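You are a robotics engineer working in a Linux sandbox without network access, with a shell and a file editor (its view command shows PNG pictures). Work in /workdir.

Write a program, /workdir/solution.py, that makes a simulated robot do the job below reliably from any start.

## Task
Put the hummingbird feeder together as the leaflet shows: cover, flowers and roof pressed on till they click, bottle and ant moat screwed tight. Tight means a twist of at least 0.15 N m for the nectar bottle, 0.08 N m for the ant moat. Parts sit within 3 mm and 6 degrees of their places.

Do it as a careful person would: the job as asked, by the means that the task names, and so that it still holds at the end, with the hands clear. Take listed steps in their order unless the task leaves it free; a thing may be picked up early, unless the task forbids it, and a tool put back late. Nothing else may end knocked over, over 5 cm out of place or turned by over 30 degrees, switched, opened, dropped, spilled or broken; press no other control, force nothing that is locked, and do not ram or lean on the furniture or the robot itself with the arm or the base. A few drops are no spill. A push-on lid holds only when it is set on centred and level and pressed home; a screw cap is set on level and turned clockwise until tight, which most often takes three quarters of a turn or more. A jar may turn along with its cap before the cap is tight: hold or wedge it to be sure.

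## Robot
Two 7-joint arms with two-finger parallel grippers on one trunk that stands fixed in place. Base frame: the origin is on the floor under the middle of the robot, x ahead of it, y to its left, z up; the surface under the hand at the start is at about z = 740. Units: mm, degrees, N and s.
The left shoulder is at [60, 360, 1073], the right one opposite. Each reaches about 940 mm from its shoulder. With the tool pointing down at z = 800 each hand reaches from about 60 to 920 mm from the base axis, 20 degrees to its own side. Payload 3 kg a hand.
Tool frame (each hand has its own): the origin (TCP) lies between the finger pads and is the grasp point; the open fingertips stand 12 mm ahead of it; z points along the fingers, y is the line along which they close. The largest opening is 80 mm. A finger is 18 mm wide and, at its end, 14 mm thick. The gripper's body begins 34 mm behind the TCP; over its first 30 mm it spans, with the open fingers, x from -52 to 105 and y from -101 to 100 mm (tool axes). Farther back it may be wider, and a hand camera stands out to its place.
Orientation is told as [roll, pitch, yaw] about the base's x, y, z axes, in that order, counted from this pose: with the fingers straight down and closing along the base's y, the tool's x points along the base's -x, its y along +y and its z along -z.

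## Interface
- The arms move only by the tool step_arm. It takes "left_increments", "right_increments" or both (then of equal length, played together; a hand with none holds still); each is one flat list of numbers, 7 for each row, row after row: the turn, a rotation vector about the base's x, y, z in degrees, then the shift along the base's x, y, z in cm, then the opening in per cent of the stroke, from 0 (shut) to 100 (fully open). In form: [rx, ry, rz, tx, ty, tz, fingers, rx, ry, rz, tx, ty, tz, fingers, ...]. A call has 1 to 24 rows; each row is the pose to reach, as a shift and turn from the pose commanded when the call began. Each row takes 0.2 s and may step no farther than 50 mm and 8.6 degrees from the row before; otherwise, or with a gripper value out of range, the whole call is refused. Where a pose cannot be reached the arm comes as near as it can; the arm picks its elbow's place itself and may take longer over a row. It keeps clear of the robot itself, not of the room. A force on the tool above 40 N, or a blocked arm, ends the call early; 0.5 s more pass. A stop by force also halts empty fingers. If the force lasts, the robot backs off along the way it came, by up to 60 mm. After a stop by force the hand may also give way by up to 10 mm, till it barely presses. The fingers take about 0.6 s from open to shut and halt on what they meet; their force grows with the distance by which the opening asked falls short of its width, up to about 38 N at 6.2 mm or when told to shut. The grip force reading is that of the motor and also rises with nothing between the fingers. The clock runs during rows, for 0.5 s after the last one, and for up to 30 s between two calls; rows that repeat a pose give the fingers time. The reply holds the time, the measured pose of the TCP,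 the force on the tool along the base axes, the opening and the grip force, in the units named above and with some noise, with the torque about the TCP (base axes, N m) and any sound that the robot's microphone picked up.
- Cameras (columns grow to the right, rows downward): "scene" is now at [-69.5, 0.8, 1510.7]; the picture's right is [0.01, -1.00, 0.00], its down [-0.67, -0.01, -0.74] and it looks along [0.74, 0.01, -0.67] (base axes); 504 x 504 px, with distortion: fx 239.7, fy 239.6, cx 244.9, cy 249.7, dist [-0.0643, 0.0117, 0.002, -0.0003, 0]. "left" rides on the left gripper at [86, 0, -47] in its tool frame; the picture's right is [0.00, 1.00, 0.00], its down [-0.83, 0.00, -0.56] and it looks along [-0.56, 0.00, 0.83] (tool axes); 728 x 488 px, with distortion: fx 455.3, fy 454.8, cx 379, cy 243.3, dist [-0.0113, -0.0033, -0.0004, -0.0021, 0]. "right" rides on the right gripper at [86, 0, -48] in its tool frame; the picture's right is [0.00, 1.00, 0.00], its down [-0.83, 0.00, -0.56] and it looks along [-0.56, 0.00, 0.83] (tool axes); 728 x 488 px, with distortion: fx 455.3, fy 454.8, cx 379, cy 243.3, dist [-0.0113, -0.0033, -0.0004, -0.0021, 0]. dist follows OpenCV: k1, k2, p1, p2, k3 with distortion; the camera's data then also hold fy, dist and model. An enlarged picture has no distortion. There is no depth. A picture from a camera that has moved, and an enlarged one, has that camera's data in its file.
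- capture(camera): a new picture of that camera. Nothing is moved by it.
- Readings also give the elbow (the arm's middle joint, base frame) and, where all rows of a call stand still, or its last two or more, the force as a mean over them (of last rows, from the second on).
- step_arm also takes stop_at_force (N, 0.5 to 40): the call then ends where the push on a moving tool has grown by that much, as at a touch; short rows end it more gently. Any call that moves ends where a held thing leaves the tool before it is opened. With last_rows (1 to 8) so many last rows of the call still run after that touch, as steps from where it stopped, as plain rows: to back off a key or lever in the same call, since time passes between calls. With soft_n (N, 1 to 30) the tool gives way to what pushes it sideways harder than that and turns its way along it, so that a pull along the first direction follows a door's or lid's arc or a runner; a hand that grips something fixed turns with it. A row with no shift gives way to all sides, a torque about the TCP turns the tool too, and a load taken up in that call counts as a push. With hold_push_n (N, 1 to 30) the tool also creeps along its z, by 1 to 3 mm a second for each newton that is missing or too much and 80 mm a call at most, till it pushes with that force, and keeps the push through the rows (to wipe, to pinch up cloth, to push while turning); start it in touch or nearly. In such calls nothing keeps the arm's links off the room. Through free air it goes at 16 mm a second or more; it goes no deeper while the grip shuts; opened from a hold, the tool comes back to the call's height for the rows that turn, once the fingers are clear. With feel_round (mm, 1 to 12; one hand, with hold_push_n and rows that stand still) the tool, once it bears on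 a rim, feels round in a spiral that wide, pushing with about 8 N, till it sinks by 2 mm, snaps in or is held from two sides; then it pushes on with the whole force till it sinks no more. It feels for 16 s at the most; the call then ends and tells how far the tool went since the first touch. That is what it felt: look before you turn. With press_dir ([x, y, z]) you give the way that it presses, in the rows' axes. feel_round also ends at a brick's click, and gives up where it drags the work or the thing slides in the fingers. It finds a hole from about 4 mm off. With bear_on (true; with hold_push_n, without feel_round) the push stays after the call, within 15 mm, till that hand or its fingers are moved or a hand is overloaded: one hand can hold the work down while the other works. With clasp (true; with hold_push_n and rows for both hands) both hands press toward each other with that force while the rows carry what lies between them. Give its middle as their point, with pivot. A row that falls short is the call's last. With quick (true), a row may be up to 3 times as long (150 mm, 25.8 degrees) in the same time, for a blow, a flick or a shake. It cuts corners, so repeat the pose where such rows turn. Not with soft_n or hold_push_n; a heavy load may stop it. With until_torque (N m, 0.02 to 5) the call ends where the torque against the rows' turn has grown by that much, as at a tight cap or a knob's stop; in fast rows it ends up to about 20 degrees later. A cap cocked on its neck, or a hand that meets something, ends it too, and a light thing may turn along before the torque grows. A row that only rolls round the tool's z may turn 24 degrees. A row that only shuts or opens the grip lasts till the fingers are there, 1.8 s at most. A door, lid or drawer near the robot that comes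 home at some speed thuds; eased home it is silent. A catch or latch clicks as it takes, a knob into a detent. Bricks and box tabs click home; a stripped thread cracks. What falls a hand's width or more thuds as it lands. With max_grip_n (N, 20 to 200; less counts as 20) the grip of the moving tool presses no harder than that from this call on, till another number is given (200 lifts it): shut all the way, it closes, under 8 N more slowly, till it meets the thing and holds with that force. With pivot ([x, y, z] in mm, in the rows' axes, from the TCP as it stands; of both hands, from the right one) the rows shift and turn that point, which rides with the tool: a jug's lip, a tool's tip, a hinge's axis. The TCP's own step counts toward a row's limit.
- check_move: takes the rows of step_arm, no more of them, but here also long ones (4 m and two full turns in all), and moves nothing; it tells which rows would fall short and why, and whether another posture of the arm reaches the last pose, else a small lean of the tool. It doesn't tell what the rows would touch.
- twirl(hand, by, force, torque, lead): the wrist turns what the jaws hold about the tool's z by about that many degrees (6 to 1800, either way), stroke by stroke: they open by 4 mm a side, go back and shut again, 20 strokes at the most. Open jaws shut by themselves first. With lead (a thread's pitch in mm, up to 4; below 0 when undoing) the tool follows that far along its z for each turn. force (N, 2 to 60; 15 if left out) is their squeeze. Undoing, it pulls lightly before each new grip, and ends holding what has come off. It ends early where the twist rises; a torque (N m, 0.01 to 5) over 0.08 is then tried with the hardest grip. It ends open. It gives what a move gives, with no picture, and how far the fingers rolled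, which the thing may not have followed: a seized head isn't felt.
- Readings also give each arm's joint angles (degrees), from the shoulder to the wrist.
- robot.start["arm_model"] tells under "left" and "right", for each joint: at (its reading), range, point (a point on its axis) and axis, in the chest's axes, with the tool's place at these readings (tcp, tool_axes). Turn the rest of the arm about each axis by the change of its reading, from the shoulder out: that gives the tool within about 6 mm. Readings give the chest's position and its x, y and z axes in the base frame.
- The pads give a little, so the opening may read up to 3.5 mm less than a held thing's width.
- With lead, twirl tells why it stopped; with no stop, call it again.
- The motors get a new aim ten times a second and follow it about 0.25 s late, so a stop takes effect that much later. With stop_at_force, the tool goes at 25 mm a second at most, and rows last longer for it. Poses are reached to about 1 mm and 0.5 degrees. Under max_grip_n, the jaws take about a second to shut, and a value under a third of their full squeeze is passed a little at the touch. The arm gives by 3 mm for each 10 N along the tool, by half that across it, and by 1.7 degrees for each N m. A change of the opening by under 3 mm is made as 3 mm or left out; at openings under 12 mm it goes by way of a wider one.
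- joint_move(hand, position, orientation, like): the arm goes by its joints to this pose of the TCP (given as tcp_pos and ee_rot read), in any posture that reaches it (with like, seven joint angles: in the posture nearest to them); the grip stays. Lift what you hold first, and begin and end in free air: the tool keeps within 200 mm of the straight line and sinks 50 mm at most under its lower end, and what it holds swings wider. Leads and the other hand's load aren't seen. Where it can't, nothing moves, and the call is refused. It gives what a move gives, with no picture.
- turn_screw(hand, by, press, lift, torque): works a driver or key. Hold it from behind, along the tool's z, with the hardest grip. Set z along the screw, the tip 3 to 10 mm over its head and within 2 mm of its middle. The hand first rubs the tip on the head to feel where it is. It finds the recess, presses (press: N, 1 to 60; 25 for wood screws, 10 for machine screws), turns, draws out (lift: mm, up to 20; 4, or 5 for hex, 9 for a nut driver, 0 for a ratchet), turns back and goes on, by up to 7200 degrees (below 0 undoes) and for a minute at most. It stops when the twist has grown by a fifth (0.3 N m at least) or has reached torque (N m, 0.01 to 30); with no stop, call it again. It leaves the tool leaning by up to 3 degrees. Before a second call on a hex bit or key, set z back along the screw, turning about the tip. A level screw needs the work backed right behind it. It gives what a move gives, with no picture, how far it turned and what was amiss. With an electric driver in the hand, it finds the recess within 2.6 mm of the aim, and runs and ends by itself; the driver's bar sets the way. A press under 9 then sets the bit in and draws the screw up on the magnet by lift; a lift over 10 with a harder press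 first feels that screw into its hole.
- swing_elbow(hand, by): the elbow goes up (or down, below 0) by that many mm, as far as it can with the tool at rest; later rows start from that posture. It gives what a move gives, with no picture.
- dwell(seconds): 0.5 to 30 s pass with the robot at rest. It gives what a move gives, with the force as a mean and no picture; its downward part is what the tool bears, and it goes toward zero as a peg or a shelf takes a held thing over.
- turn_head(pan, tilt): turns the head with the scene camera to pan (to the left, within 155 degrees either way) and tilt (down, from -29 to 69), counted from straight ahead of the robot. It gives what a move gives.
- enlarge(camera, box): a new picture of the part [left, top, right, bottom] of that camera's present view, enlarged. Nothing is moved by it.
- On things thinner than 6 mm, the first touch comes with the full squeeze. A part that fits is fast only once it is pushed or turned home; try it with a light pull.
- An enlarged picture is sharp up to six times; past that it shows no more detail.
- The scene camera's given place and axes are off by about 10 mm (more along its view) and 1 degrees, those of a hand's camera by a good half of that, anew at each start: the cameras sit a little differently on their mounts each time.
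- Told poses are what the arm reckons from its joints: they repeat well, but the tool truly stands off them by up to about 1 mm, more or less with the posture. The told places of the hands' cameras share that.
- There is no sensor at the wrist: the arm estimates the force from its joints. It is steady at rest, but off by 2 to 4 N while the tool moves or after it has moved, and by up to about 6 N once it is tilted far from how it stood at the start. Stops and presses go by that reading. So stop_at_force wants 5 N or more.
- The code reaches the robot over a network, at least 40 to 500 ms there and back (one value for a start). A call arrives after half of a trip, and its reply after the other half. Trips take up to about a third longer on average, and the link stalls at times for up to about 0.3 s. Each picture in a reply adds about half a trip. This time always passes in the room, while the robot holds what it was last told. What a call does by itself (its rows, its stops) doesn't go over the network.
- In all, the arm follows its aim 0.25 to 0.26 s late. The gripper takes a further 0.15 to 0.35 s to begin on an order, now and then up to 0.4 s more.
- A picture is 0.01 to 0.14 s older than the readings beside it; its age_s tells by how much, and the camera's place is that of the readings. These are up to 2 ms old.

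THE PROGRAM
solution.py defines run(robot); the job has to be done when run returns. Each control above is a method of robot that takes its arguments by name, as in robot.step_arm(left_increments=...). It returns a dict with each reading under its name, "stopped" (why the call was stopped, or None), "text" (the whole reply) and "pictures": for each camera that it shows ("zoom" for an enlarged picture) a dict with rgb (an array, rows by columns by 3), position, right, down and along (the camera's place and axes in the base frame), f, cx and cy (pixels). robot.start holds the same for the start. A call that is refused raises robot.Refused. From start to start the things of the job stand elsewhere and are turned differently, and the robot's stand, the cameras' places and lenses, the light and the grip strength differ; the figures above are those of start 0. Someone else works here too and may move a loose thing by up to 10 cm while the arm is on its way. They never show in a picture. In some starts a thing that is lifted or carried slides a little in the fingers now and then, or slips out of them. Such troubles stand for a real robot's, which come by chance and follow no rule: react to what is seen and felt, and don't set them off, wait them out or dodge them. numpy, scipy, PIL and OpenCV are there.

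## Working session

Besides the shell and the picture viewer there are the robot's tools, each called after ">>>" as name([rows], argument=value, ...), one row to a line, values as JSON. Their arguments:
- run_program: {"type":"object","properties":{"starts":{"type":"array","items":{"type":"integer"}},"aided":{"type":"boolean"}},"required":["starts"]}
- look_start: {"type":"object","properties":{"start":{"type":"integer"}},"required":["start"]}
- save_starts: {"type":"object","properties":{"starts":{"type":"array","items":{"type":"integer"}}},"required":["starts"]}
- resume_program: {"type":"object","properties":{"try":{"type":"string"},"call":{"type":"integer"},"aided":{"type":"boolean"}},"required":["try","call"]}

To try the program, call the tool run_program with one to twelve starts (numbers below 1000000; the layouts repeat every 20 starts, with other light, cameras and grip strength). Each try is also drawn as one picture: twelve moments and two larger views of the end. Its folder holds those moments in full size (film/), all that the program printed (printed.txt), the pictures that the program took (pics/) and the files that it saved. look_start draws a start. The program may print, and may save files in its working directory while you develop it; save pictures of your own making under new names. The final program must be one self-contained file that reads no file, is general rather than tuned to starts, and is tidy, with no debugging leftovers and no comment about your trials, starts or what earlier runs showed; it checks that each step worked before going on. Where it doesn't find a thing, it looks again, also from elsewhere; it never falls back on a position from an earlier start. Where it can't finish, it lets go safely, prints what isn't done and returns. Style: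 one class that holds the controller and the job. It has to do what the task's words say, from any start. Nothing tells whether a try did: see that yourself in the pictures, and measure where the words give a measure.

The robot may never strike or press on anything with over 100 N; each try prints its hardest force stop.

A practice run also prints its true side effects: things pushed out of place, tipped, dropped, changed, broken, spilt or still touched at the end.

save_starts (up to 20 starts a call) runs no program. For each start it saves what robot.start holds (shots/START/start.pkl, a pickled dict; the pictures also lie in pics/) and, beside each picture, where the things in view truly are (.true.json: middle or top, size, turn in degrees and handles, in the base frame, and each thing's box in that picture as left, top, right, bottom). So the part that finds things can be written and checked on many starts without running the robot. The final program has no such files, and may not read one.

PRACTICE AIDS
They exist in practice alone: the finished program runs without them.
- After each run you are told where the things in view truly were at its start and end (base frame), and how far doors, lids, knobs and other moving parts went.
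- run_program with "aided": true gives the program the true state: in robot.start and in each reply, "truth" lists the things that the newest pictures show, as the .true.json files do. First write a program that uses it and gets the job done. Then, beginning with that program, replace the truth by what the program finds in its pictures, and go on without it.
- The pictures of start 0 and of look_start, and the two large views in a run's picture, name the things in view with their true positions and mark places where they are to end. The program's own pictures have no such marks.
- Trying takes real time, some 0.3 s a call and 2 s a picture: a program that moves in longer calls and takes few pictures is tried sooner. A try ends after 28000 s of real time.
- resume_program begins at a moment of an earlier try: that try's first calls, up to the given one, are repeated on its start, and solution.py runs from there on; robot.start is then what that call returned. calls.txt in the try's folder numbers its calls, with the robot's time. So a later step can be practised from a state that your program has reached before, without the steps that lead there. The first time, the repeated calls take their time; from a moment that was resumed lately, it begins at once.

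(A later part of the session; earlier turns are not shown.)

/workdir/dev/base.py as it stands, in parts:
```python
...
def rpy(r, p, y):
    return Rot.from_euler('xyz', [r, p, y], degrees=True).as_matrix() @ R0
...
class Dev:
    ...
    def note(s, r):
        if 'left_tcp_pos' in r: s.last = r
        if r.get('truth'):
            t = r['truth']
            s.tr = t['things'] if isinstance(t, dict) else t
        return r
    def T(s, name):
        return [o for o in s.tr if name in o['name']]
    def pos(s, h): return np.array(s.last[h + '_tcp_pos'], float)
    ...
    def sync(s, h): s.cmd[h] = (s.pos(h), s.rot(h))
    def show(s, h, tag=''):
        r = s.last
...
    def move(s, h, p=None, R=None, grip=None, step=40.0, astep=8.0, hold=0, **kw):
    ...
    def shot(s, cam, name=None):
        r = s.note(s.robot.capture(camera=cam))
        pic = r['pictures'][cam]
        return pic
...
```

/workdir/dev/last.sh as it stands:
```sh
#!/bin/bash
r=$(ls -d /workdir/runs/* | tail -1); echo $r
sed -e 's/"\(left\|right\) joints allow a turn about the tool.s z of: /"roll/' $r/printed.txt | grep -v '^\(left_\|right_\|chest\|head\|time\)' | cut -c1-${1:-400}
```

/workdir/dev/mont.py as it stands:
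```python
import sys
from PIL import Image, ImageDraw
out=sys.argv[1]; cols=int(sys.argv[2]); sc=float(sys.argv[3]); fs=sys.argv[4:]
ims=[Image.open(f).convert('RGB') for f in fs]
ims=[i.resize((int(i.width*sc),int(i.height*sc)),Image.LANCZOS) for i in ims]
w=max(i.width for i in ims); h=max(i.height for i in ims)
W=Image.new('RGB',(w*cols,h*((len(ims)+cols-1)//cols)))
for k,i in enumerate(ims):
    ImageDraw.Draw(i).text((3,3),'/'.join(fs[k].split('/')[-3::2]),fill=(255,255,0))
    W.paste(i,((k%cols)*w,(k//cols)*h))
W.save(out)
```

>>> resume_program(try="runs/012_start17", call=123, aided=true)

```text
start 17: the program ran to its end; ended at 326 s after 45 calls; force stops 0; side effects: feeder bottle is still touched; picture: runs/013_start17/film.png
truly, at the start (base frame, mm): feeder basin middle [581.0, 138.0, 757.0], turned -156.0 degrees; perch ring middle [611.0, 507.0, 757.0], turned -98.0 degrees; neck washer middle [521.0, 373.0, 754.0], turned -98.0 degrees; feeder cover middle [663.0, -51.0, 762.0], turned -90.0 degrees; feeder flower middle [536.0, -14.0, 759.0], turned -90.0 degrees; feeder flower middle [524.0, -92.0, 756.0], turned -13.0 degrees; feeder flower middle [379.0, -22.0, 752.0], turned 154.0 degrees; feeder flower middle [523.0, -193.0, 756.0], turned 13.0 degrees; feeder flower middle [535.0, -238.0, 759.0], turned 2.0 degrees; nectar bottle middle [677.0, -161.0, 808.0], turned -90.0 degrees; copper roof middle [645.0, 356.0, 769.0], turned -98.0 degrees; ant moat middle [617.0, -231.0, 775.0], turned -90.0 degrees; flower tray middle [617.0, -126.0, 751.0], turned -90.0 degrees; perch tray middle [604.0, 462.0, 748.0], turned -98.0 degrees
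truly, at the end (base frame, mm): feeder basin middle [592.0, 142.0, 757.0], turned 49.0 degrees; perch ring middle [592.0, 143.0, 756.0], turned 119.0 degrees; feeder cover middle [592.0, 142.0, 786.0], turned 106.0 degrees; feeder flower middle [593.0, 181.0, 790.0], turned 180.0 degrees; feeder flower middle [522.0, -104.0, 755.0], turned -5.0 degrees; feeder flower middle [630.0, 152.0, 790.0], turned 4.0 degrees; feeder flower middle [522.0, -193.0, 756.0], turned 7.0 degrees; feeder flower middle [535.0, -239.0, 759.0], turned 2.0 degrees; nectar bottle middle [592.0, 142.0, 851.0], turned -172.0 degrees; copper roof middle [645.0, 356.0, 769.0], turned -98.0 degrees; ant moat middle [617.0, -233.0, 775.0], turned -90.0 degrees; perch tray middle [604.0, 462.0, 748.0], turned -98.0 degrees; flower tray middle [617.0, -127.0, 751.0], turned -90.0 degrees; feeder leaflet middle [918.0, 52.0, 873.0], turned -84.0 degrees
, -98.0)]
turn -8 310.5 [593.0, 142.4, 899.5] [-0.4, 0.0, 90.6] [-0.4, -0.7, 30.0] [-0.33, 0.73, 0.25] None None [('basin', [593.0, 142.0, 757.0], 84.0), ('bottle', [592.0, 142.0, 850.0], -171.0), ('roof', [645.0, 356.0, 769.0], -98.0)]
turn -8 311.9 [593.2, 143.1, 899.3] [-0.4, -0.3, 82.4] [-0.9, -0.1, 29.2] [-0.27, 0.5, 0.24] None None [('basin', [593.0, 142.0, 757.0], 78.0), ('bottle', [593.0, 142.0, 850.0], -179.0), ('roof', [645.0, 356.0, 769.0], -98.0)]
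turn -8 313.4 [593.4, 143.2, 899.2] [-0.4, -0.3, 74.4] [-0.7, -0.6, 29.7] [-0.04, 0.42, 0.33] None None [('basin', [593.0, 142.0, 757.0], 73.0), ('bottle', [593.0, 142.0, 850.0], 173.0), ('roof', [645.0, 356.0, 769.0], -98.0)]
turn -8 314.9 [591.3, 142.4, 899.4] [-0.4, -0.3, 66.1] [-0.3, 1.0, 11.4] [0.16, 0.02, 0.11] None None [('basin', [590.0, 142.0, 757.0], 65.0), ('bottle', [590.0, 142.0, 850.0], 165.0), ('roof', [645.0, 356.0, 769.0], -98.0)]
turn -8 316.4 [591.6, 141.5, 899.2] [-0.3, -0.3, 58.2] [-0.8, 0.1, 10.1] [-0.16, -0.01, 0.09] None None [('basin', [591.0, 141.0, 757.0], 57.0), ('bottle', [591.0, 141.0, 850.0], 157.0), ('roof', [645.0, 356.0, 769.0], -98.0)]
turn -8 317.9 [591.6, 141.3, 899.2] [-0.3, -0.4, 49.9] [1.7, 1.0, 8.4] [-0.05, -0.18, -0.02] None None [('basin', [591.0, 141.0, 757.0], 49.0), ('bottle', [591.0, 141.0, 850.0], 149.0), ('roof', [645.0, 356.0, 769.0], -98.0)]
turn 8 319.4 [591.9, 141.7, 899.2] [-0.3, -0.3, 57.4] [-2.2, -3.4, 24.7] [-0.06, 0.15, -0.07] None None [('basin', [591.0, 141.0, 757.0], 49.0), ('bottle', [591.0, 141.0, 850.0], 156.0), ('roof', [645.0, 356.0, 769.0], -98.0)]
turn 8 320.9 [592.1, 142.1, 899.2] [-0.3, -0.3, 65.6] [-4.2, -5.1, 26.1] [0.06, 0.06, -0.12] None None [('basin', [591.0, 141.0, 757.0], 49.0), ('bottle', [591.0, 141.0, 850.0], 165.0), ('roof', [645.0, 356.0, 769.0], -98.0)]
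turn 8 322.3 [592.1, 142.1, 899.3] [-0.3, -0.3, 73.6] [-3.4, -1.6, 24.2] [-0.08, 0.32, -0.11] None None [('basin', [591.0, 141.0, 757.0], 49.0), ('bottle', [591.0, 141.0, 851.0], 173.0), ('roof', [645.0, 356.0, 769.0], -98.0)]
turn 8 323.8 [592.1, 142.2, 899.3] [-0.3, -0.3, 81.7] [-3.1, -2.8, 24.7] [-0.1, 0.3, -0.21] None None [('basin', [592.0, 141.0, 757.0], 49.0), ('bottle', [592.0, 142.0, 851.0], -179.0), ('roof', [645.0, 356.0, 769.0], -98.0)]
turn 8 325.3 [592.1, 142.3, 899.4] [-0.3, -0.3, 89.4] [-3.3, -3.0, 26.0] [0.11, 0.26, 0.0] None None [('basin', [592.0, 142.0, 757.0], 49.0), ('bottle', [592.0, 142.0, 851.0], -172.0), ('roof', [645.0, 356.0, 769.0], -98.0)]
```

```bash
cd /workdir; dev/last.sh 700 | head -16; tail -1 $(ls -d runs/* | tail -1)/calls.txt
```

```text
/workdir/runs/013_start17
[centred] t=290.3 right p=[590.1, 140.5, 900.5] r=[0.0, 0.2, 150.0] F=[0.1, -0.2, -0.1] M=[0.0, 0.07, -0.08] w=70.8 g=0.0 []
[shut] t=292.1 right p=[590.0, 140.6, 900.3] r=[0.1, 0.2, 149.9] F=[-0.1, 0.1, 0.0] M=[0.04, 0.04, -0.07] w=55.4 g=44.5 []
[press] t=294.1 right p=[590.4, 141.0, 900.0] r=[0.2, 0.2, 149.9] F=[-4.4, -3.3, 20.0] M=[-0.24, 0.38, -0.07] w=55.4 g=44.3 []
turn 20 295.6 [590.6, 141.0, 900.1] [0.2, 0.3, 169.6] [-3.4, -4.0, 19.1] [-0.36, 0.18, -0.1] None None [('basin', [591.0, 141.0, 757.0], 103.0), ('bottle', [591.0, 141.0, 851.0], -92.0), ('roof', [645.0, 356.0, 769.0], -98.0)]
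turn -8 297.1 [590.8, 141.1, 900.2] [0.0, 0.3, 161.7] [-2.3, -0.8, 18.7] [-0.54, 0.35, 0.13] None None [('basin', [591.0, 141.0, 757.0], 103.0), ('bottle', [591.0, 141.0, 851.0], -100.0), ('roof', [645.0, 356.0, 769.0], -98.0)]
turn -8 298.6 [590.9, 141.3, 900.1] [0.0, 0.4, 153.9] [-3.0, -1.6, 20.8] [-0.5, 0.34, -0.17] None None [('basin', [591.0, 141.0, 757.0], 102.0), ('bottle', [591.0, 141.0, 851.0], -108.0), ('roof', [645.0, 356.0, 769.0], -98.0)]
turn -8 300.0 [591.1, 141.6, 900.0] [0.0, 0.4, 145.9] [-2.5, -2.3, 20.2] [-0.24, 0.35, 0.06] None None [('basin', [591.0, 141.0, 757.0], 102.0), ('bottle', [591.0, 141.0, 851.0], -116.0), ('roof', [645.0, 356.0, 769.0], -98.0)]
turn -8 301.5 [591.2, 141.6, 900.0] [0.0, 0.4, 137.6] [-2.5, -2.1, 18.3] [-0.52, 0.34, -0.03] None None [('basin', [591.0, 141.0, 757.0], 102.0), ('bottle', [591.0, 141.0, 851.0], -124.0), ('roof', [645.0, 356.0, 769.0], -98.0)]
turn -8 303.0 [591.3, 141.6, 899.8] [0.0, 0.4, 129.9] [-3.0, -2.7, 20.8] [-0.13, 0.48, -0.15] None None [('basin', [591.0, 141.0, 757.0], 102.0), ('bottle', [591.0, 141.0, 850.0], -132.0), ('roof', [645.0, 356.0, 769.0], -98.0)]
turn -8 304.5 [591.5, 141.7, 899.7] [0.0, 0.4, 121.9] [-3.2, -1.3, 20.8] [-0.35, 0.42, 0.0] None None [('basin', [591.0, 142.0, 757.0], 102.0), ('bottle', [592.0, 142.0, 850.0], -140.0), ('roof', [645.0, 356.0, 769.0], -98.0)]
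turn -8 306.0 [591.6, 141.9, 899.7] [0.0, 0.4, 113.8] [-1.3, -3.0, 19.2] [-0.27, 0.57, 0.0] None None [('basin', [592.0, 142.0, 757.0], 102.0), ('bottle', [592.0, 142.0, 850.0], -148.0), ('roof', [645.0, 356.0, 769.0], -98.0)]
turn -8 307.5 [591.5, 141.6, 899.7] [-0.1, 0.3, 106.3] [-0.7, -1.3, 19.0] [-0.27, 0.4, 0.1] None None [('basin', [592.0, 141.0, 757.0], 96.0), ('bottle', [591.0, 141.0, 850.0], -155.0), ('roof', [645.0, 356.0, 769.0], -98.0)]
turn -8 308.9 [591.7, 141.5, 899.7] [-0.1, 0.3, 98.2] [-0.2, -2.8, 19.8] [-0.17, 0.51, 0.33] None None [('basin', [592.0, 141.0, 757.0], 89.0), ('bottle', [592.0, 141.0, 850.0], -163.0), ('roof', [645.0, 356.0, 769.0], -98.0)]
turn -8 310.5 [593.0, 142.4, 899.5] [-0.4, 0.0, 90.6] [-0.4, -0.7, 30.0] [-0.33, 0.73, 0.25] None None [('basin', [593.0, 142.0, 757.0], 84.0), ('bottle', [592.0, 142.0, 850.0], -171.0), ('roof', [645.0, 356.0, 769.0], -98.0)]
turn -8 311.9 [593.2, 143.1, 899.3] [-0.4, -0.3, 82.4] [-0.9, -0.1, 29.2] [-0.27, 0.5, 0.24] None None [('basin', [593.0, 142.0, 757.0], 78.0), ('bottle', [593.0, 142.0, 850.0], -179.0), ('roof', [645.0, 356.0, 769.0], -98.0)]
168 325.4 s capture
```

```bash
cd /workdir
cat > dev/e11.py <<'E'
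def yaws(d, h):
    d.shot(h); return [(o['name'].split()[-1], o['centre'], o['yaw']) for o in d.tr if o['name'].split()[-1] in ('basin', 'bottle', 'roof', 'moat')]
def turn(d, h, deg, n, **kw):
    rows = []
    for i in range(1, n + 1): rows += [0, 0, deg * i / n, 0, 0, 0, 0]
    r = d.note(d.robot.step_arm(**{h + '_increments': rows}, **kw))
    print('turn', deg, r['time'], r[h + '_tcp_pos'], r[h + '_ee_rot'], r[h + '_wrist_force'], r[h + '_moment'], r['stopped'], r.get('heard'), yaws(d, h))
def away(d, h, dz):
    d.move(h, d.pos(h) + [0, 0, dz], step=15); d.sync(h)
def run(robot):
    d = Dev(robot); h = 'right'
    d.move(h, grip=100); away(d, h, 80)
    d.move(h, [500, -250, 1000], rpy(0, 0, 0))
    h = 'left'; P = [644.9, 355.9]; B = np.array([591.0, 141.2])
    d.move(h, [*P, 850], rpy(0, 0, 0), grip=60); d.move(h, [*P, 780], step=10); d.show(h, 'down')
    d.move(h, grip=0); d.show(h, 'shut')
    d.move(h, [*P, 980], step=25); print(yaws(d, h))
    d.move(h, [*B, 980]); d.move(h, [*B, 960], step=10); d.show(h, 'over'); print(yaws(d, h))
    d.move(h, [*B, 925], step=2, stop_at_force=6); d.show(h, 'touch'); print(yaws(d, h))
    d.move(h, hold=9, hold_push_n=28); d.show(h, 'press'); print(d.last.get('heard'))
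    d.move(h, grip=60); away(d, h, 70); print(yaws(d, h))
    d.move(h, [500, 420, 1030], rpy(0, 0, 0))
    h = 'right'; P = [616.5, -232.3]
    d.move(h, [*P, 860], rpy(0, 0, 0), grip=90); d.move(h, [*P, 780], step=10); d.show(h, 'down')
    d.move(h, grip=0); d.show(h, 'shut')
    d.move(h, [*P, 1010], step=25); print(yaws(d, h))
    B = np.array(d.T('basin')[0]['centre'][:2]) if d.T('basin') else B
    d.move(h, [*B, 1010], rpy(0, 0, 150)); d.move(h, [*B, 995], step=10); d.show(h, 'over'); print(yaws(d, h))
    d.move(h, [*B, 965], step=2, stop_at_force=6); d.show(h, 'touch'); print(yaws(d, h))
E
cat dev/base.py dev/e11.py > solution.py
```

```text
(no output)
```

>>> resume_program(try="runs/013_start17", call=159, aided=true)

```text
start 17: the program ran to its end; ended at 367 s after 28 calls; force stops 0; side effects: feeder moat is still touched; picture: runs/014_start17/film.png
truly, at the start (base frame, mm): feeder basin middle [581.0, 138.0, 757.0], turned -156.0 degrees; perch ring middle [611.0, 507.0, 757.0], turned -98.0 degrees; neck washer middle [521.0, 373.0, 754.0], turned -98.0 degrees; feeder cover middle [663.0, -51.0, 762.0], turned -90.0 degrees; feeder flower middle [536.0, -14.0, 759.0], turned -90.0 degrees; feeder flower middle [524.0, -92.0, 756.0], turned -13.0 degrees; feeder flower middle [379.0, -22.0, 752.0], turned 154.0 degrees; feeder flower middle [523.0, -193.0, 756.0], turned 13.0 degrees; feeder flower middle [535.0, -238.0, 759.0], turned 2.0 degrees; nectar bottle middle [677.0, -161.0, 808.0], turned -90.0 degrees; copper roof middle [645.0, 356.0, 769.0], turned -98.0 degrees; ant moat middle [617.0, -231.0, 775.0], turned -90.0 degrees; flower tray middle [617.0, -126.0, 751.0], turned -90.0 degrees; perch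 tray middle [604.0, 462.0, 748.0], turned -98.0 degrees
truly, at the end (base frame, mm): feeder basin middle [592.0, 141.0, 757.0], turned 49.0 degrees; perch ring middle [593.0, 142.0, 756.0], turned 119.0 degrees; feeder cover middle [592.0, 141.0, 786.0], turned 105.0 degrees; feeder flower middle [594.0, 181.0, 790.0], turned 179.0 degrees; feeder flower middle [522.0, -104.0, 755.0], turned -5.0 degrees; feeder flower middle [631.0, 151.0, 790.0], turned 3.0 degrees; feeder flower middle [522.0, -193.0, 756.0], turned 7.0 degrees; feeder flower middle [535.0, -239.0, 759.0], turned 2.0 degrees; nectar bottle middle [592.0, 141.0, 851.0], turned 156.0 degrees; copper roof middle [592.0, 141.0, 928.0], turned -98.0 degrees; ant moat middle [590.0, 143.0, 982.0], turned 66.0 degrees; perch tray middle [604.0, 462.0, 748.0], turned -98.0 degrees; flower tray middle [617.0, -127.0, 751.0], turned -90.0 degrees; feeder leaflet middle [918.0, 52.0, 873.0], turned -84.0 degrees
3, -0.06] w=47.9 g=0.0 []
[shut] t=331.5 left p=[645.9, 356.2, 779.4] r=[0.1, 0.1, 0.2] F=[-0.9, 0.8, 1.3] M=[0.05, -0.12, -0.07] w=24.6 g=43.6 []
[('basin', [591.0, 141.0, 757.0], 49.0), ('bottle', [591.0, 141.0, 851.0], 156.0), ('roof', [644.0, 356.0, 970.0], -98.0), ('moat', [617.0, -233.0, 775.0], -90.0)]
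[over] t=336.9 left p=[590.8, 141.5, 959.8] r=[0.0, 0.1, 0.2] F=[-0.3, 0.9, 1.7] M=[-0.14, 0.12, -0.04] w=24.6 g=43.8 []
[('basin', [591.0, 141.0, 757.0], 49.0), ('bottle', [591.0, 141.0, 851.0], 156.0), ('roof', [590.0, 141.0, 949.0], -98.0), ('moat', [617.0, -233.0, 775.0], -90.0)]
[touch] t=340.5 left p=[592.0, 141.1, 939.5] r=[0.1, 0.1, 0.2] F=[-1.4, 0.9, 2.9] M=[-0.26, -0.2, -0.17] w=24.6 g=44.2 ["stopped in row 13 (left hand): the force on the tool changed by as much as was asked; the commanded pose now lies on the row's line, as far along as the tool got"]
[('basin', [590.0, 141.0, 757.0], 49.0), ('bottle', [590.0, 141.0, 851.0], 156.0), ('roof', [591.0, 141.0, 929.0], -98.0), ('moat', [617.0, -233.0, 775.0], -90.0)]
[press] t=343.4 left p=[592.7, 140.9, 938.1] r=[-0.1, -0.4, 0.2] F=[-5.8, 2.4, 26.9] M=[-0.01, -0.02, 0.01] w=24.6 g=44.1 ['heard: snap']
snap
[('basin', [592.0, 141.0, 757.0], 49.0), ('bottle', [592.0, 141.0, 851.0], 156.0), ('roof', [592.0, 141.0, 928.0], -98.0), ('moat', [617.0, -233.0, 775.0], -90.0)]
[down] t=353.7 right p=[616.0, -231.4, 779.6] r=[0.0, 0.0, 0.0] F=[-1.1, 0.1, 0.5] M=[-0.06, 0.0, 0.0] w=72.0 g=0.0 []
[shut] t=355.6 right p=[615.9, -231.5, 779.6] r=[0.0, 0.0, 0.0] F=[-0.9, 0.2, 0.3] M=[-0.04, 0.02, -0.01] w=49.1 g=44.0 []
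[('basin', [592.0, 141.0, 757.0], 49.0), ('bottle', [592.0, 141.0, 851.0], 156.0), ('roof', [592.0, 141.0, 928.0], -98.0), ('moat', [617.0, -232.0, 1005.0], -90.0)]
[over] t=364.1 right p=[591.1, 141.4, 995.1] r=[0.0, 0.0, 149.7] F=[-0.8, -0.1, -0.9] M=[-0.05, -0.02, -0.03] w=48.9 g=43.1 []
[('basin', [592.0, 141.0, 757.0], 49.0), ('bottle', [592.0, 141.0, 851.0], 156.0), ('roof', [592.0, 141.0, 928.0], -98.0), ('moat', [590.0, 142.0, 990.0], 66.0)]
[touch] t=366.3 right p=[591.6, 141.9, 987.2] r=[0.0, 0.0, 149.7] F=[-0.6, -0.5, -0.3] M=[0.01, -0.05, -0.07] w=48.9 g=42.6 ["stopped in row 7 (right hand): the force on the tool changed by as much as was asked; the commanded pose now lies on the row's line, as far along as the tool got"]
[('basin', [592.0, 141.0, 757.0], 49.0), ('bottle', [592.0, 141.0, 851.0], 156.0), ('roof', [592.0, 141.0, 928.0], -98.0), ('moat', [590.0, 143.0, 982.0], 66.0)]
```

```bash
cd /workdir; dev/last.sh 230; cd $(ls -d runs/* | tail -1); tail -1 calls.txt; python3 ../../dev/mont.py ../../pics/a.png 4 0.6 $(ls pics/*left.png pics/*right.png | sort | tail -n 7)
```

```text
/workdir/runs/014_start17
[down] t=329.7 left p=[646.0, 356.1, 779.3] r=[0.0, 0.1, 0.2] F=[-1.0, 0.4, 1.3] M=[0.05, -0.13, -0.06] w=47.9 g=0.0 []
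[shut] t=331.5 left p=[645.9, 356.2, 779.4] r=[0.1, 0.1, 0.2] F=[-0.9, 0.8, 1.3] M=[0.05, -0.12, -0.07] w=24.6 g=43.6 []
[('basin', [591.0, 141.0, 757.0], 49.0), ('bottle', [591.0, 141.0, 851.0], 156.0), ('roof', [644.0, 356.0, 970.0], -98.0), ('moat', [617.0, -233.0, 775.0], -90.0)]
[over] t=336.9 left p=[590.8, 141.5, 959.8] r=[0.0, 0.1, 0.2] F=[-0.3, 0.9, 1.7] M=[-0.14, 0.12, -0.04] w=24.6 g=43.8 []
[('basin', [591.0, 141.0, 757.0], 49.0), ('bottle', [591.0, 141.0, 851.0], 156.0), ('roof', [590.0, 141.0, 949.0], -98.0), ('moat', [617.0, -233.0, 775.0], -90.0)]
[touch] t=340.5 left p=[592.0, 141.1, 939.5] r=[0.1, 0.1, 0.2] F=[-1.4, 0.9, 2.9] M=[-0.26, -0.2, -0.17] w=24.6 g=44.2 ["stopped in row 13 (left hand): the force on the tool changed by as much as was asked; the commanded pose now 
[('basin', [590.0, 141.0, 757.0], 49.0), ('bottle', [590.0, 141.0, 851.0], 156.0), ('roof', [591.0, 141.0, 929.0], -98.0), ('moat', [617.0, -233.0, 775.0], -90.0)]
[press] t=343.4 left p=[592.7, 140.9, 938.1] r=[-0.1, -0.4, 0.2] F=[-5.8, 2.4, 26.9] M=[-0.01, -0.02, 0.01] w=24.6 g=44.1 ['heard: snap']
snap
[('basin', [592.0, 141.0, 757.0], 49.0), ('bottle', [592.0, 141.0, 851.0], 156.0), ('roof', [592.0, 141.0, 928.0], -98.0), ('moat', [617.0, -233.0, 775.0], -90.0)]
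[down] t=353.7 right p=[616.0, -231.4, 779.6] r=[0.0, 0.0, 0.0] F=[-1.1, 0.1, 0.5] M=[-0.06, 0.0, 0.0] w=72.0 g=0.0 []
[shut] t=355.6 right p=[615.9, -231.5, 779.6] r=[0.0, 0.0, 0.0] F=[-0.9, 0.2, 0.3] M=[-0.04, 0.02, -0.01] w=49.1 g=44.0 []
[('basin', [592.0, 141.0, 757.0], 49.0), ('bottle', [592.0, 141.0, 851.0], 156.0), ('roof', [592.0, 141.0, 928.0], -98.0), ('moat', [617.0, -232.0, 1005.0], -90.0)]
[over] t=364.1 right p=[591.1, 141.4, 995.1] r=[0.0, 0.0, 149.7] F=[-0.8, -0.1, -0.9] M=[-0.05, -0.02, -0.03] w=48.9 g=43.1 []
[('basin', [592.0, 141.0, 757.0], 49.0), ('bottle', [592.0, 141.0, 851.0], 156.0), ('roof', [592.0, 141.0, 928.0], -98.0), ('moat', [590.0, 142.0, 990.0], 66.0)]
[touch] t=366.3 right p=[591.6, 141.9, 987.2] r=[0.0, 0.0, 149.7] F=[-0.6, -0.5, -0.3] M=[0.01, -0.05, -0.07] w=48.9 g=42.6 ["stopped in row 7 (right hand): the force on the tool changed by as much as was asked; the commanded pose
[('basin', [592.0, 141.0, 757.0], 49.0), ('bottle', [592.0, 141.0, 851.0], 156.0), ('roof', [592.0, 141.0, 928.0], -98.0), ('moat', [590.0, 143.0, 982.0], 66.0)]
187 366.5 s capture
```

View /workdir/pics/a.png

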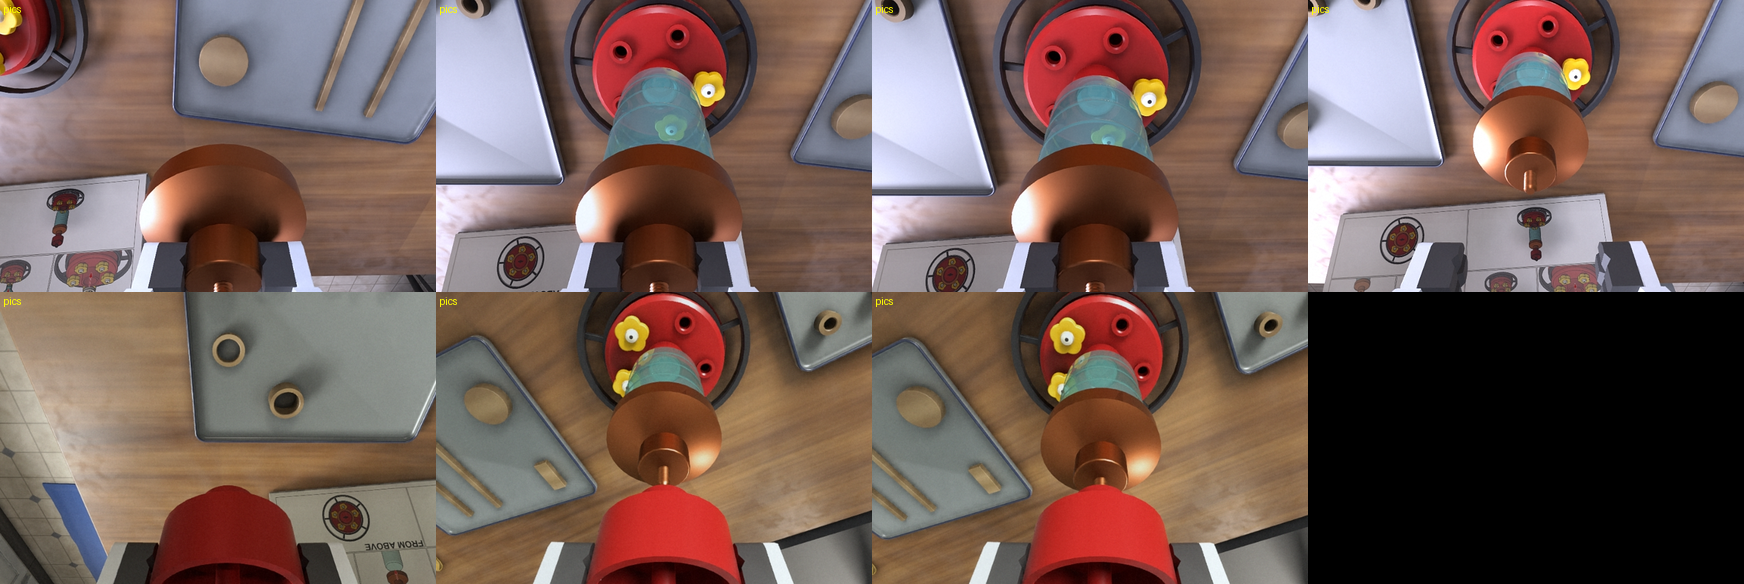

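```bash
cd /workdir; ls; cat dev/base.py; ls runs
```

```text
dev
pics
runs
shots
solution.py
start0
tab.py
import numpy as np, cv2, pickle, os
from scipy.spatial.transform import Rotation as Rot
R0 = np.diag([-1.0, 1.0, -1.0])
def rpy(r, p, y):
    return Rot.from_euler('xyz', [r, p, y], degrees=True).as_matrix() @ R0
def to_rpy(R):
    return Rot.from_matrix(R @ R0).as_euler('xyz', degrees=True)
class Dev:
    def __init__(s, robot):
        s.robot = robot
        s.last = robot.start
        s.cmd = {}
        s.grip = {}
        s.n = 0
        s.truth = {}
        for h in ('left', 'right'):
            s.sync(h)
            s.grip[h] = 100.0 if s.last[h + '_grip_width'] > 79 else (0.0 if s.last[h+'_grasp_force']>5 else s.last[h + '_grip_width']/0.8)
        s.note(robot.start)
    def note(s, r):
        if 'left_tcp_pos' in r: s.last = r
        if r.get('truth'):
            t = r['truth']
            s.tr = t['things'] if isinstance(t, dict) else t
        return r
    def T(s, name):
        return [o for o in s.tr if name in o['name']]
    def pos(s, h): return np.array(s.last[h + '_tcp_pos'], float)
    def rot(s, h): return rpy(*s.last[h + '_ee_rot'])
    def sync(s, h): s.cmd[h] = (s.pos(h), s.rot(h))
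    def show(s, h, tag=''):
        r = s.last
        extra = [l[:500] for l in r['text'].split('\n') if not l.startswith(('left_', 'right_', 'time', 'chest', 'head', 'left joints', 'right joints', 'stops so'))]
        print(f"[{tag}] t={r['time']} {h} p={r[h+'_tcp_pos']} r={r[h+'_ee_rot']} F={r[h+'_wrist_force']} M={r[h+'_moment']} w={r[h+'_grip_width']} g={r[h+'_grasp_force']} {extra}")
    def move(s, h, p=None, R=None, grip=None, step=40.0, astep=8.0, hold=0, **kw):
        p0, Ra = s.cmd[h]
        p = p0 if p is None else np.array(p, float)
        R = Ra if R is None else R
        if grip is not None: s.grip[h] = grip
        rv = Rot.from_matrix(R @ Ra.T).as_rotvec(degrees=True)
        n = int(max(1, np.ceil(np.linalg.norm(p - p0) / step), np.ceil(np.linalg.norm(rv) / astep)))
        fr = [min(1, (i + 1) / n) for i in range(n + hold)]
        done = 0.0
        while fr:
            part, fr = fr[:24], fr[24:]
            rows = []
            for f in part:
                rows += list(rv * (f - done)) + list((p - p0) * (f - done) / 10) + [s.grip[h]]
            r = s.note(s.robot.step_arm(**{h + '_increments': [float(x) for x in rows]}, **kw))
            done = part[-1]
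            if r['stopped'] or 'out of reach' in r['text']:
                s.sync(h)
                return r
        s.cmd[h] = (p, R)
        if kw.get('hold_push_n') or kw.get('soft_n'): s.sync(h)
        return r
    def shot(s, cam, name=None):
        r = s.note(s.robot.capture(camera=cam))
        pic = r['pictures'][cam]
        return pic
    def zoom(s, cam, box):
        r = s.note(s.robot.enlarge(camera=cam, box=[int(b) for b in box]))
        return r['pictures']['zoom']
    def view(s, h, target, dist, az, el, **kw):
        """camera at dist from target, seen from azimuth az (0 = from the robot), elevation el"""
        pitch = 56.0 - el
        R = Rot.from_euler('z', az, degrees=True).as_matrix() @ rpy(0, -pitch, 0)
        along = R @ np.array([-0.56, 0, 0.83]); along /= np.linalg.norm(along)
        cam = np.array(target, float) - along * dist
        return s.move(h, cam - R @ np.array([86, 0, -47.0]), R, **kw)
def project(pic, P):
    d = np.atleast_2d(np.array(P, float)) - pic['position']
    x = d @ pic['right'] / (d @ pic['along']); y = d @ pic['down'] / (d @ pic['along'])
    if 'dist' in pic:
        k1, k2, p1, p2, k3 = pic['dist']; r2 = x * x + y * y; g = 1 + k1 * r2 + k2 * r2**2 + k3 * r2**3
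        x, y = x * g + 2 * p1 * x * y + p2 * (r2 + 2 * x * x), y * g + p1 * (r2 + 2 * y * y) + 2 * p2 * x * y
    return np.stack([pic['f'] * x + pic['cx'], pic.get('fy', pic['f']) * y + pic['cy']], -1)

def tr(d, *names):
    d.shot('scene')
    for o in d.tr:
        if any(n in o['name'] for n in names): print('    ', o['name'], o['centre'], o['yaw'], o['tilt'], o['foot_top_z'])
def trh(d, h, *names):
    d.shot(h)
    for o in d.tr:
        if any(n in o['name'] for n in names): print('    ', o['name'], o['centre'], o['yaw'], o['tilt'], o['foot_top_z'])
002_start0
003_start0
004_start0
005_start3
006_start17
007_start17
008_start17
009_start17
010_start17
011_start17
012_start17
013_start17
014_start17
```

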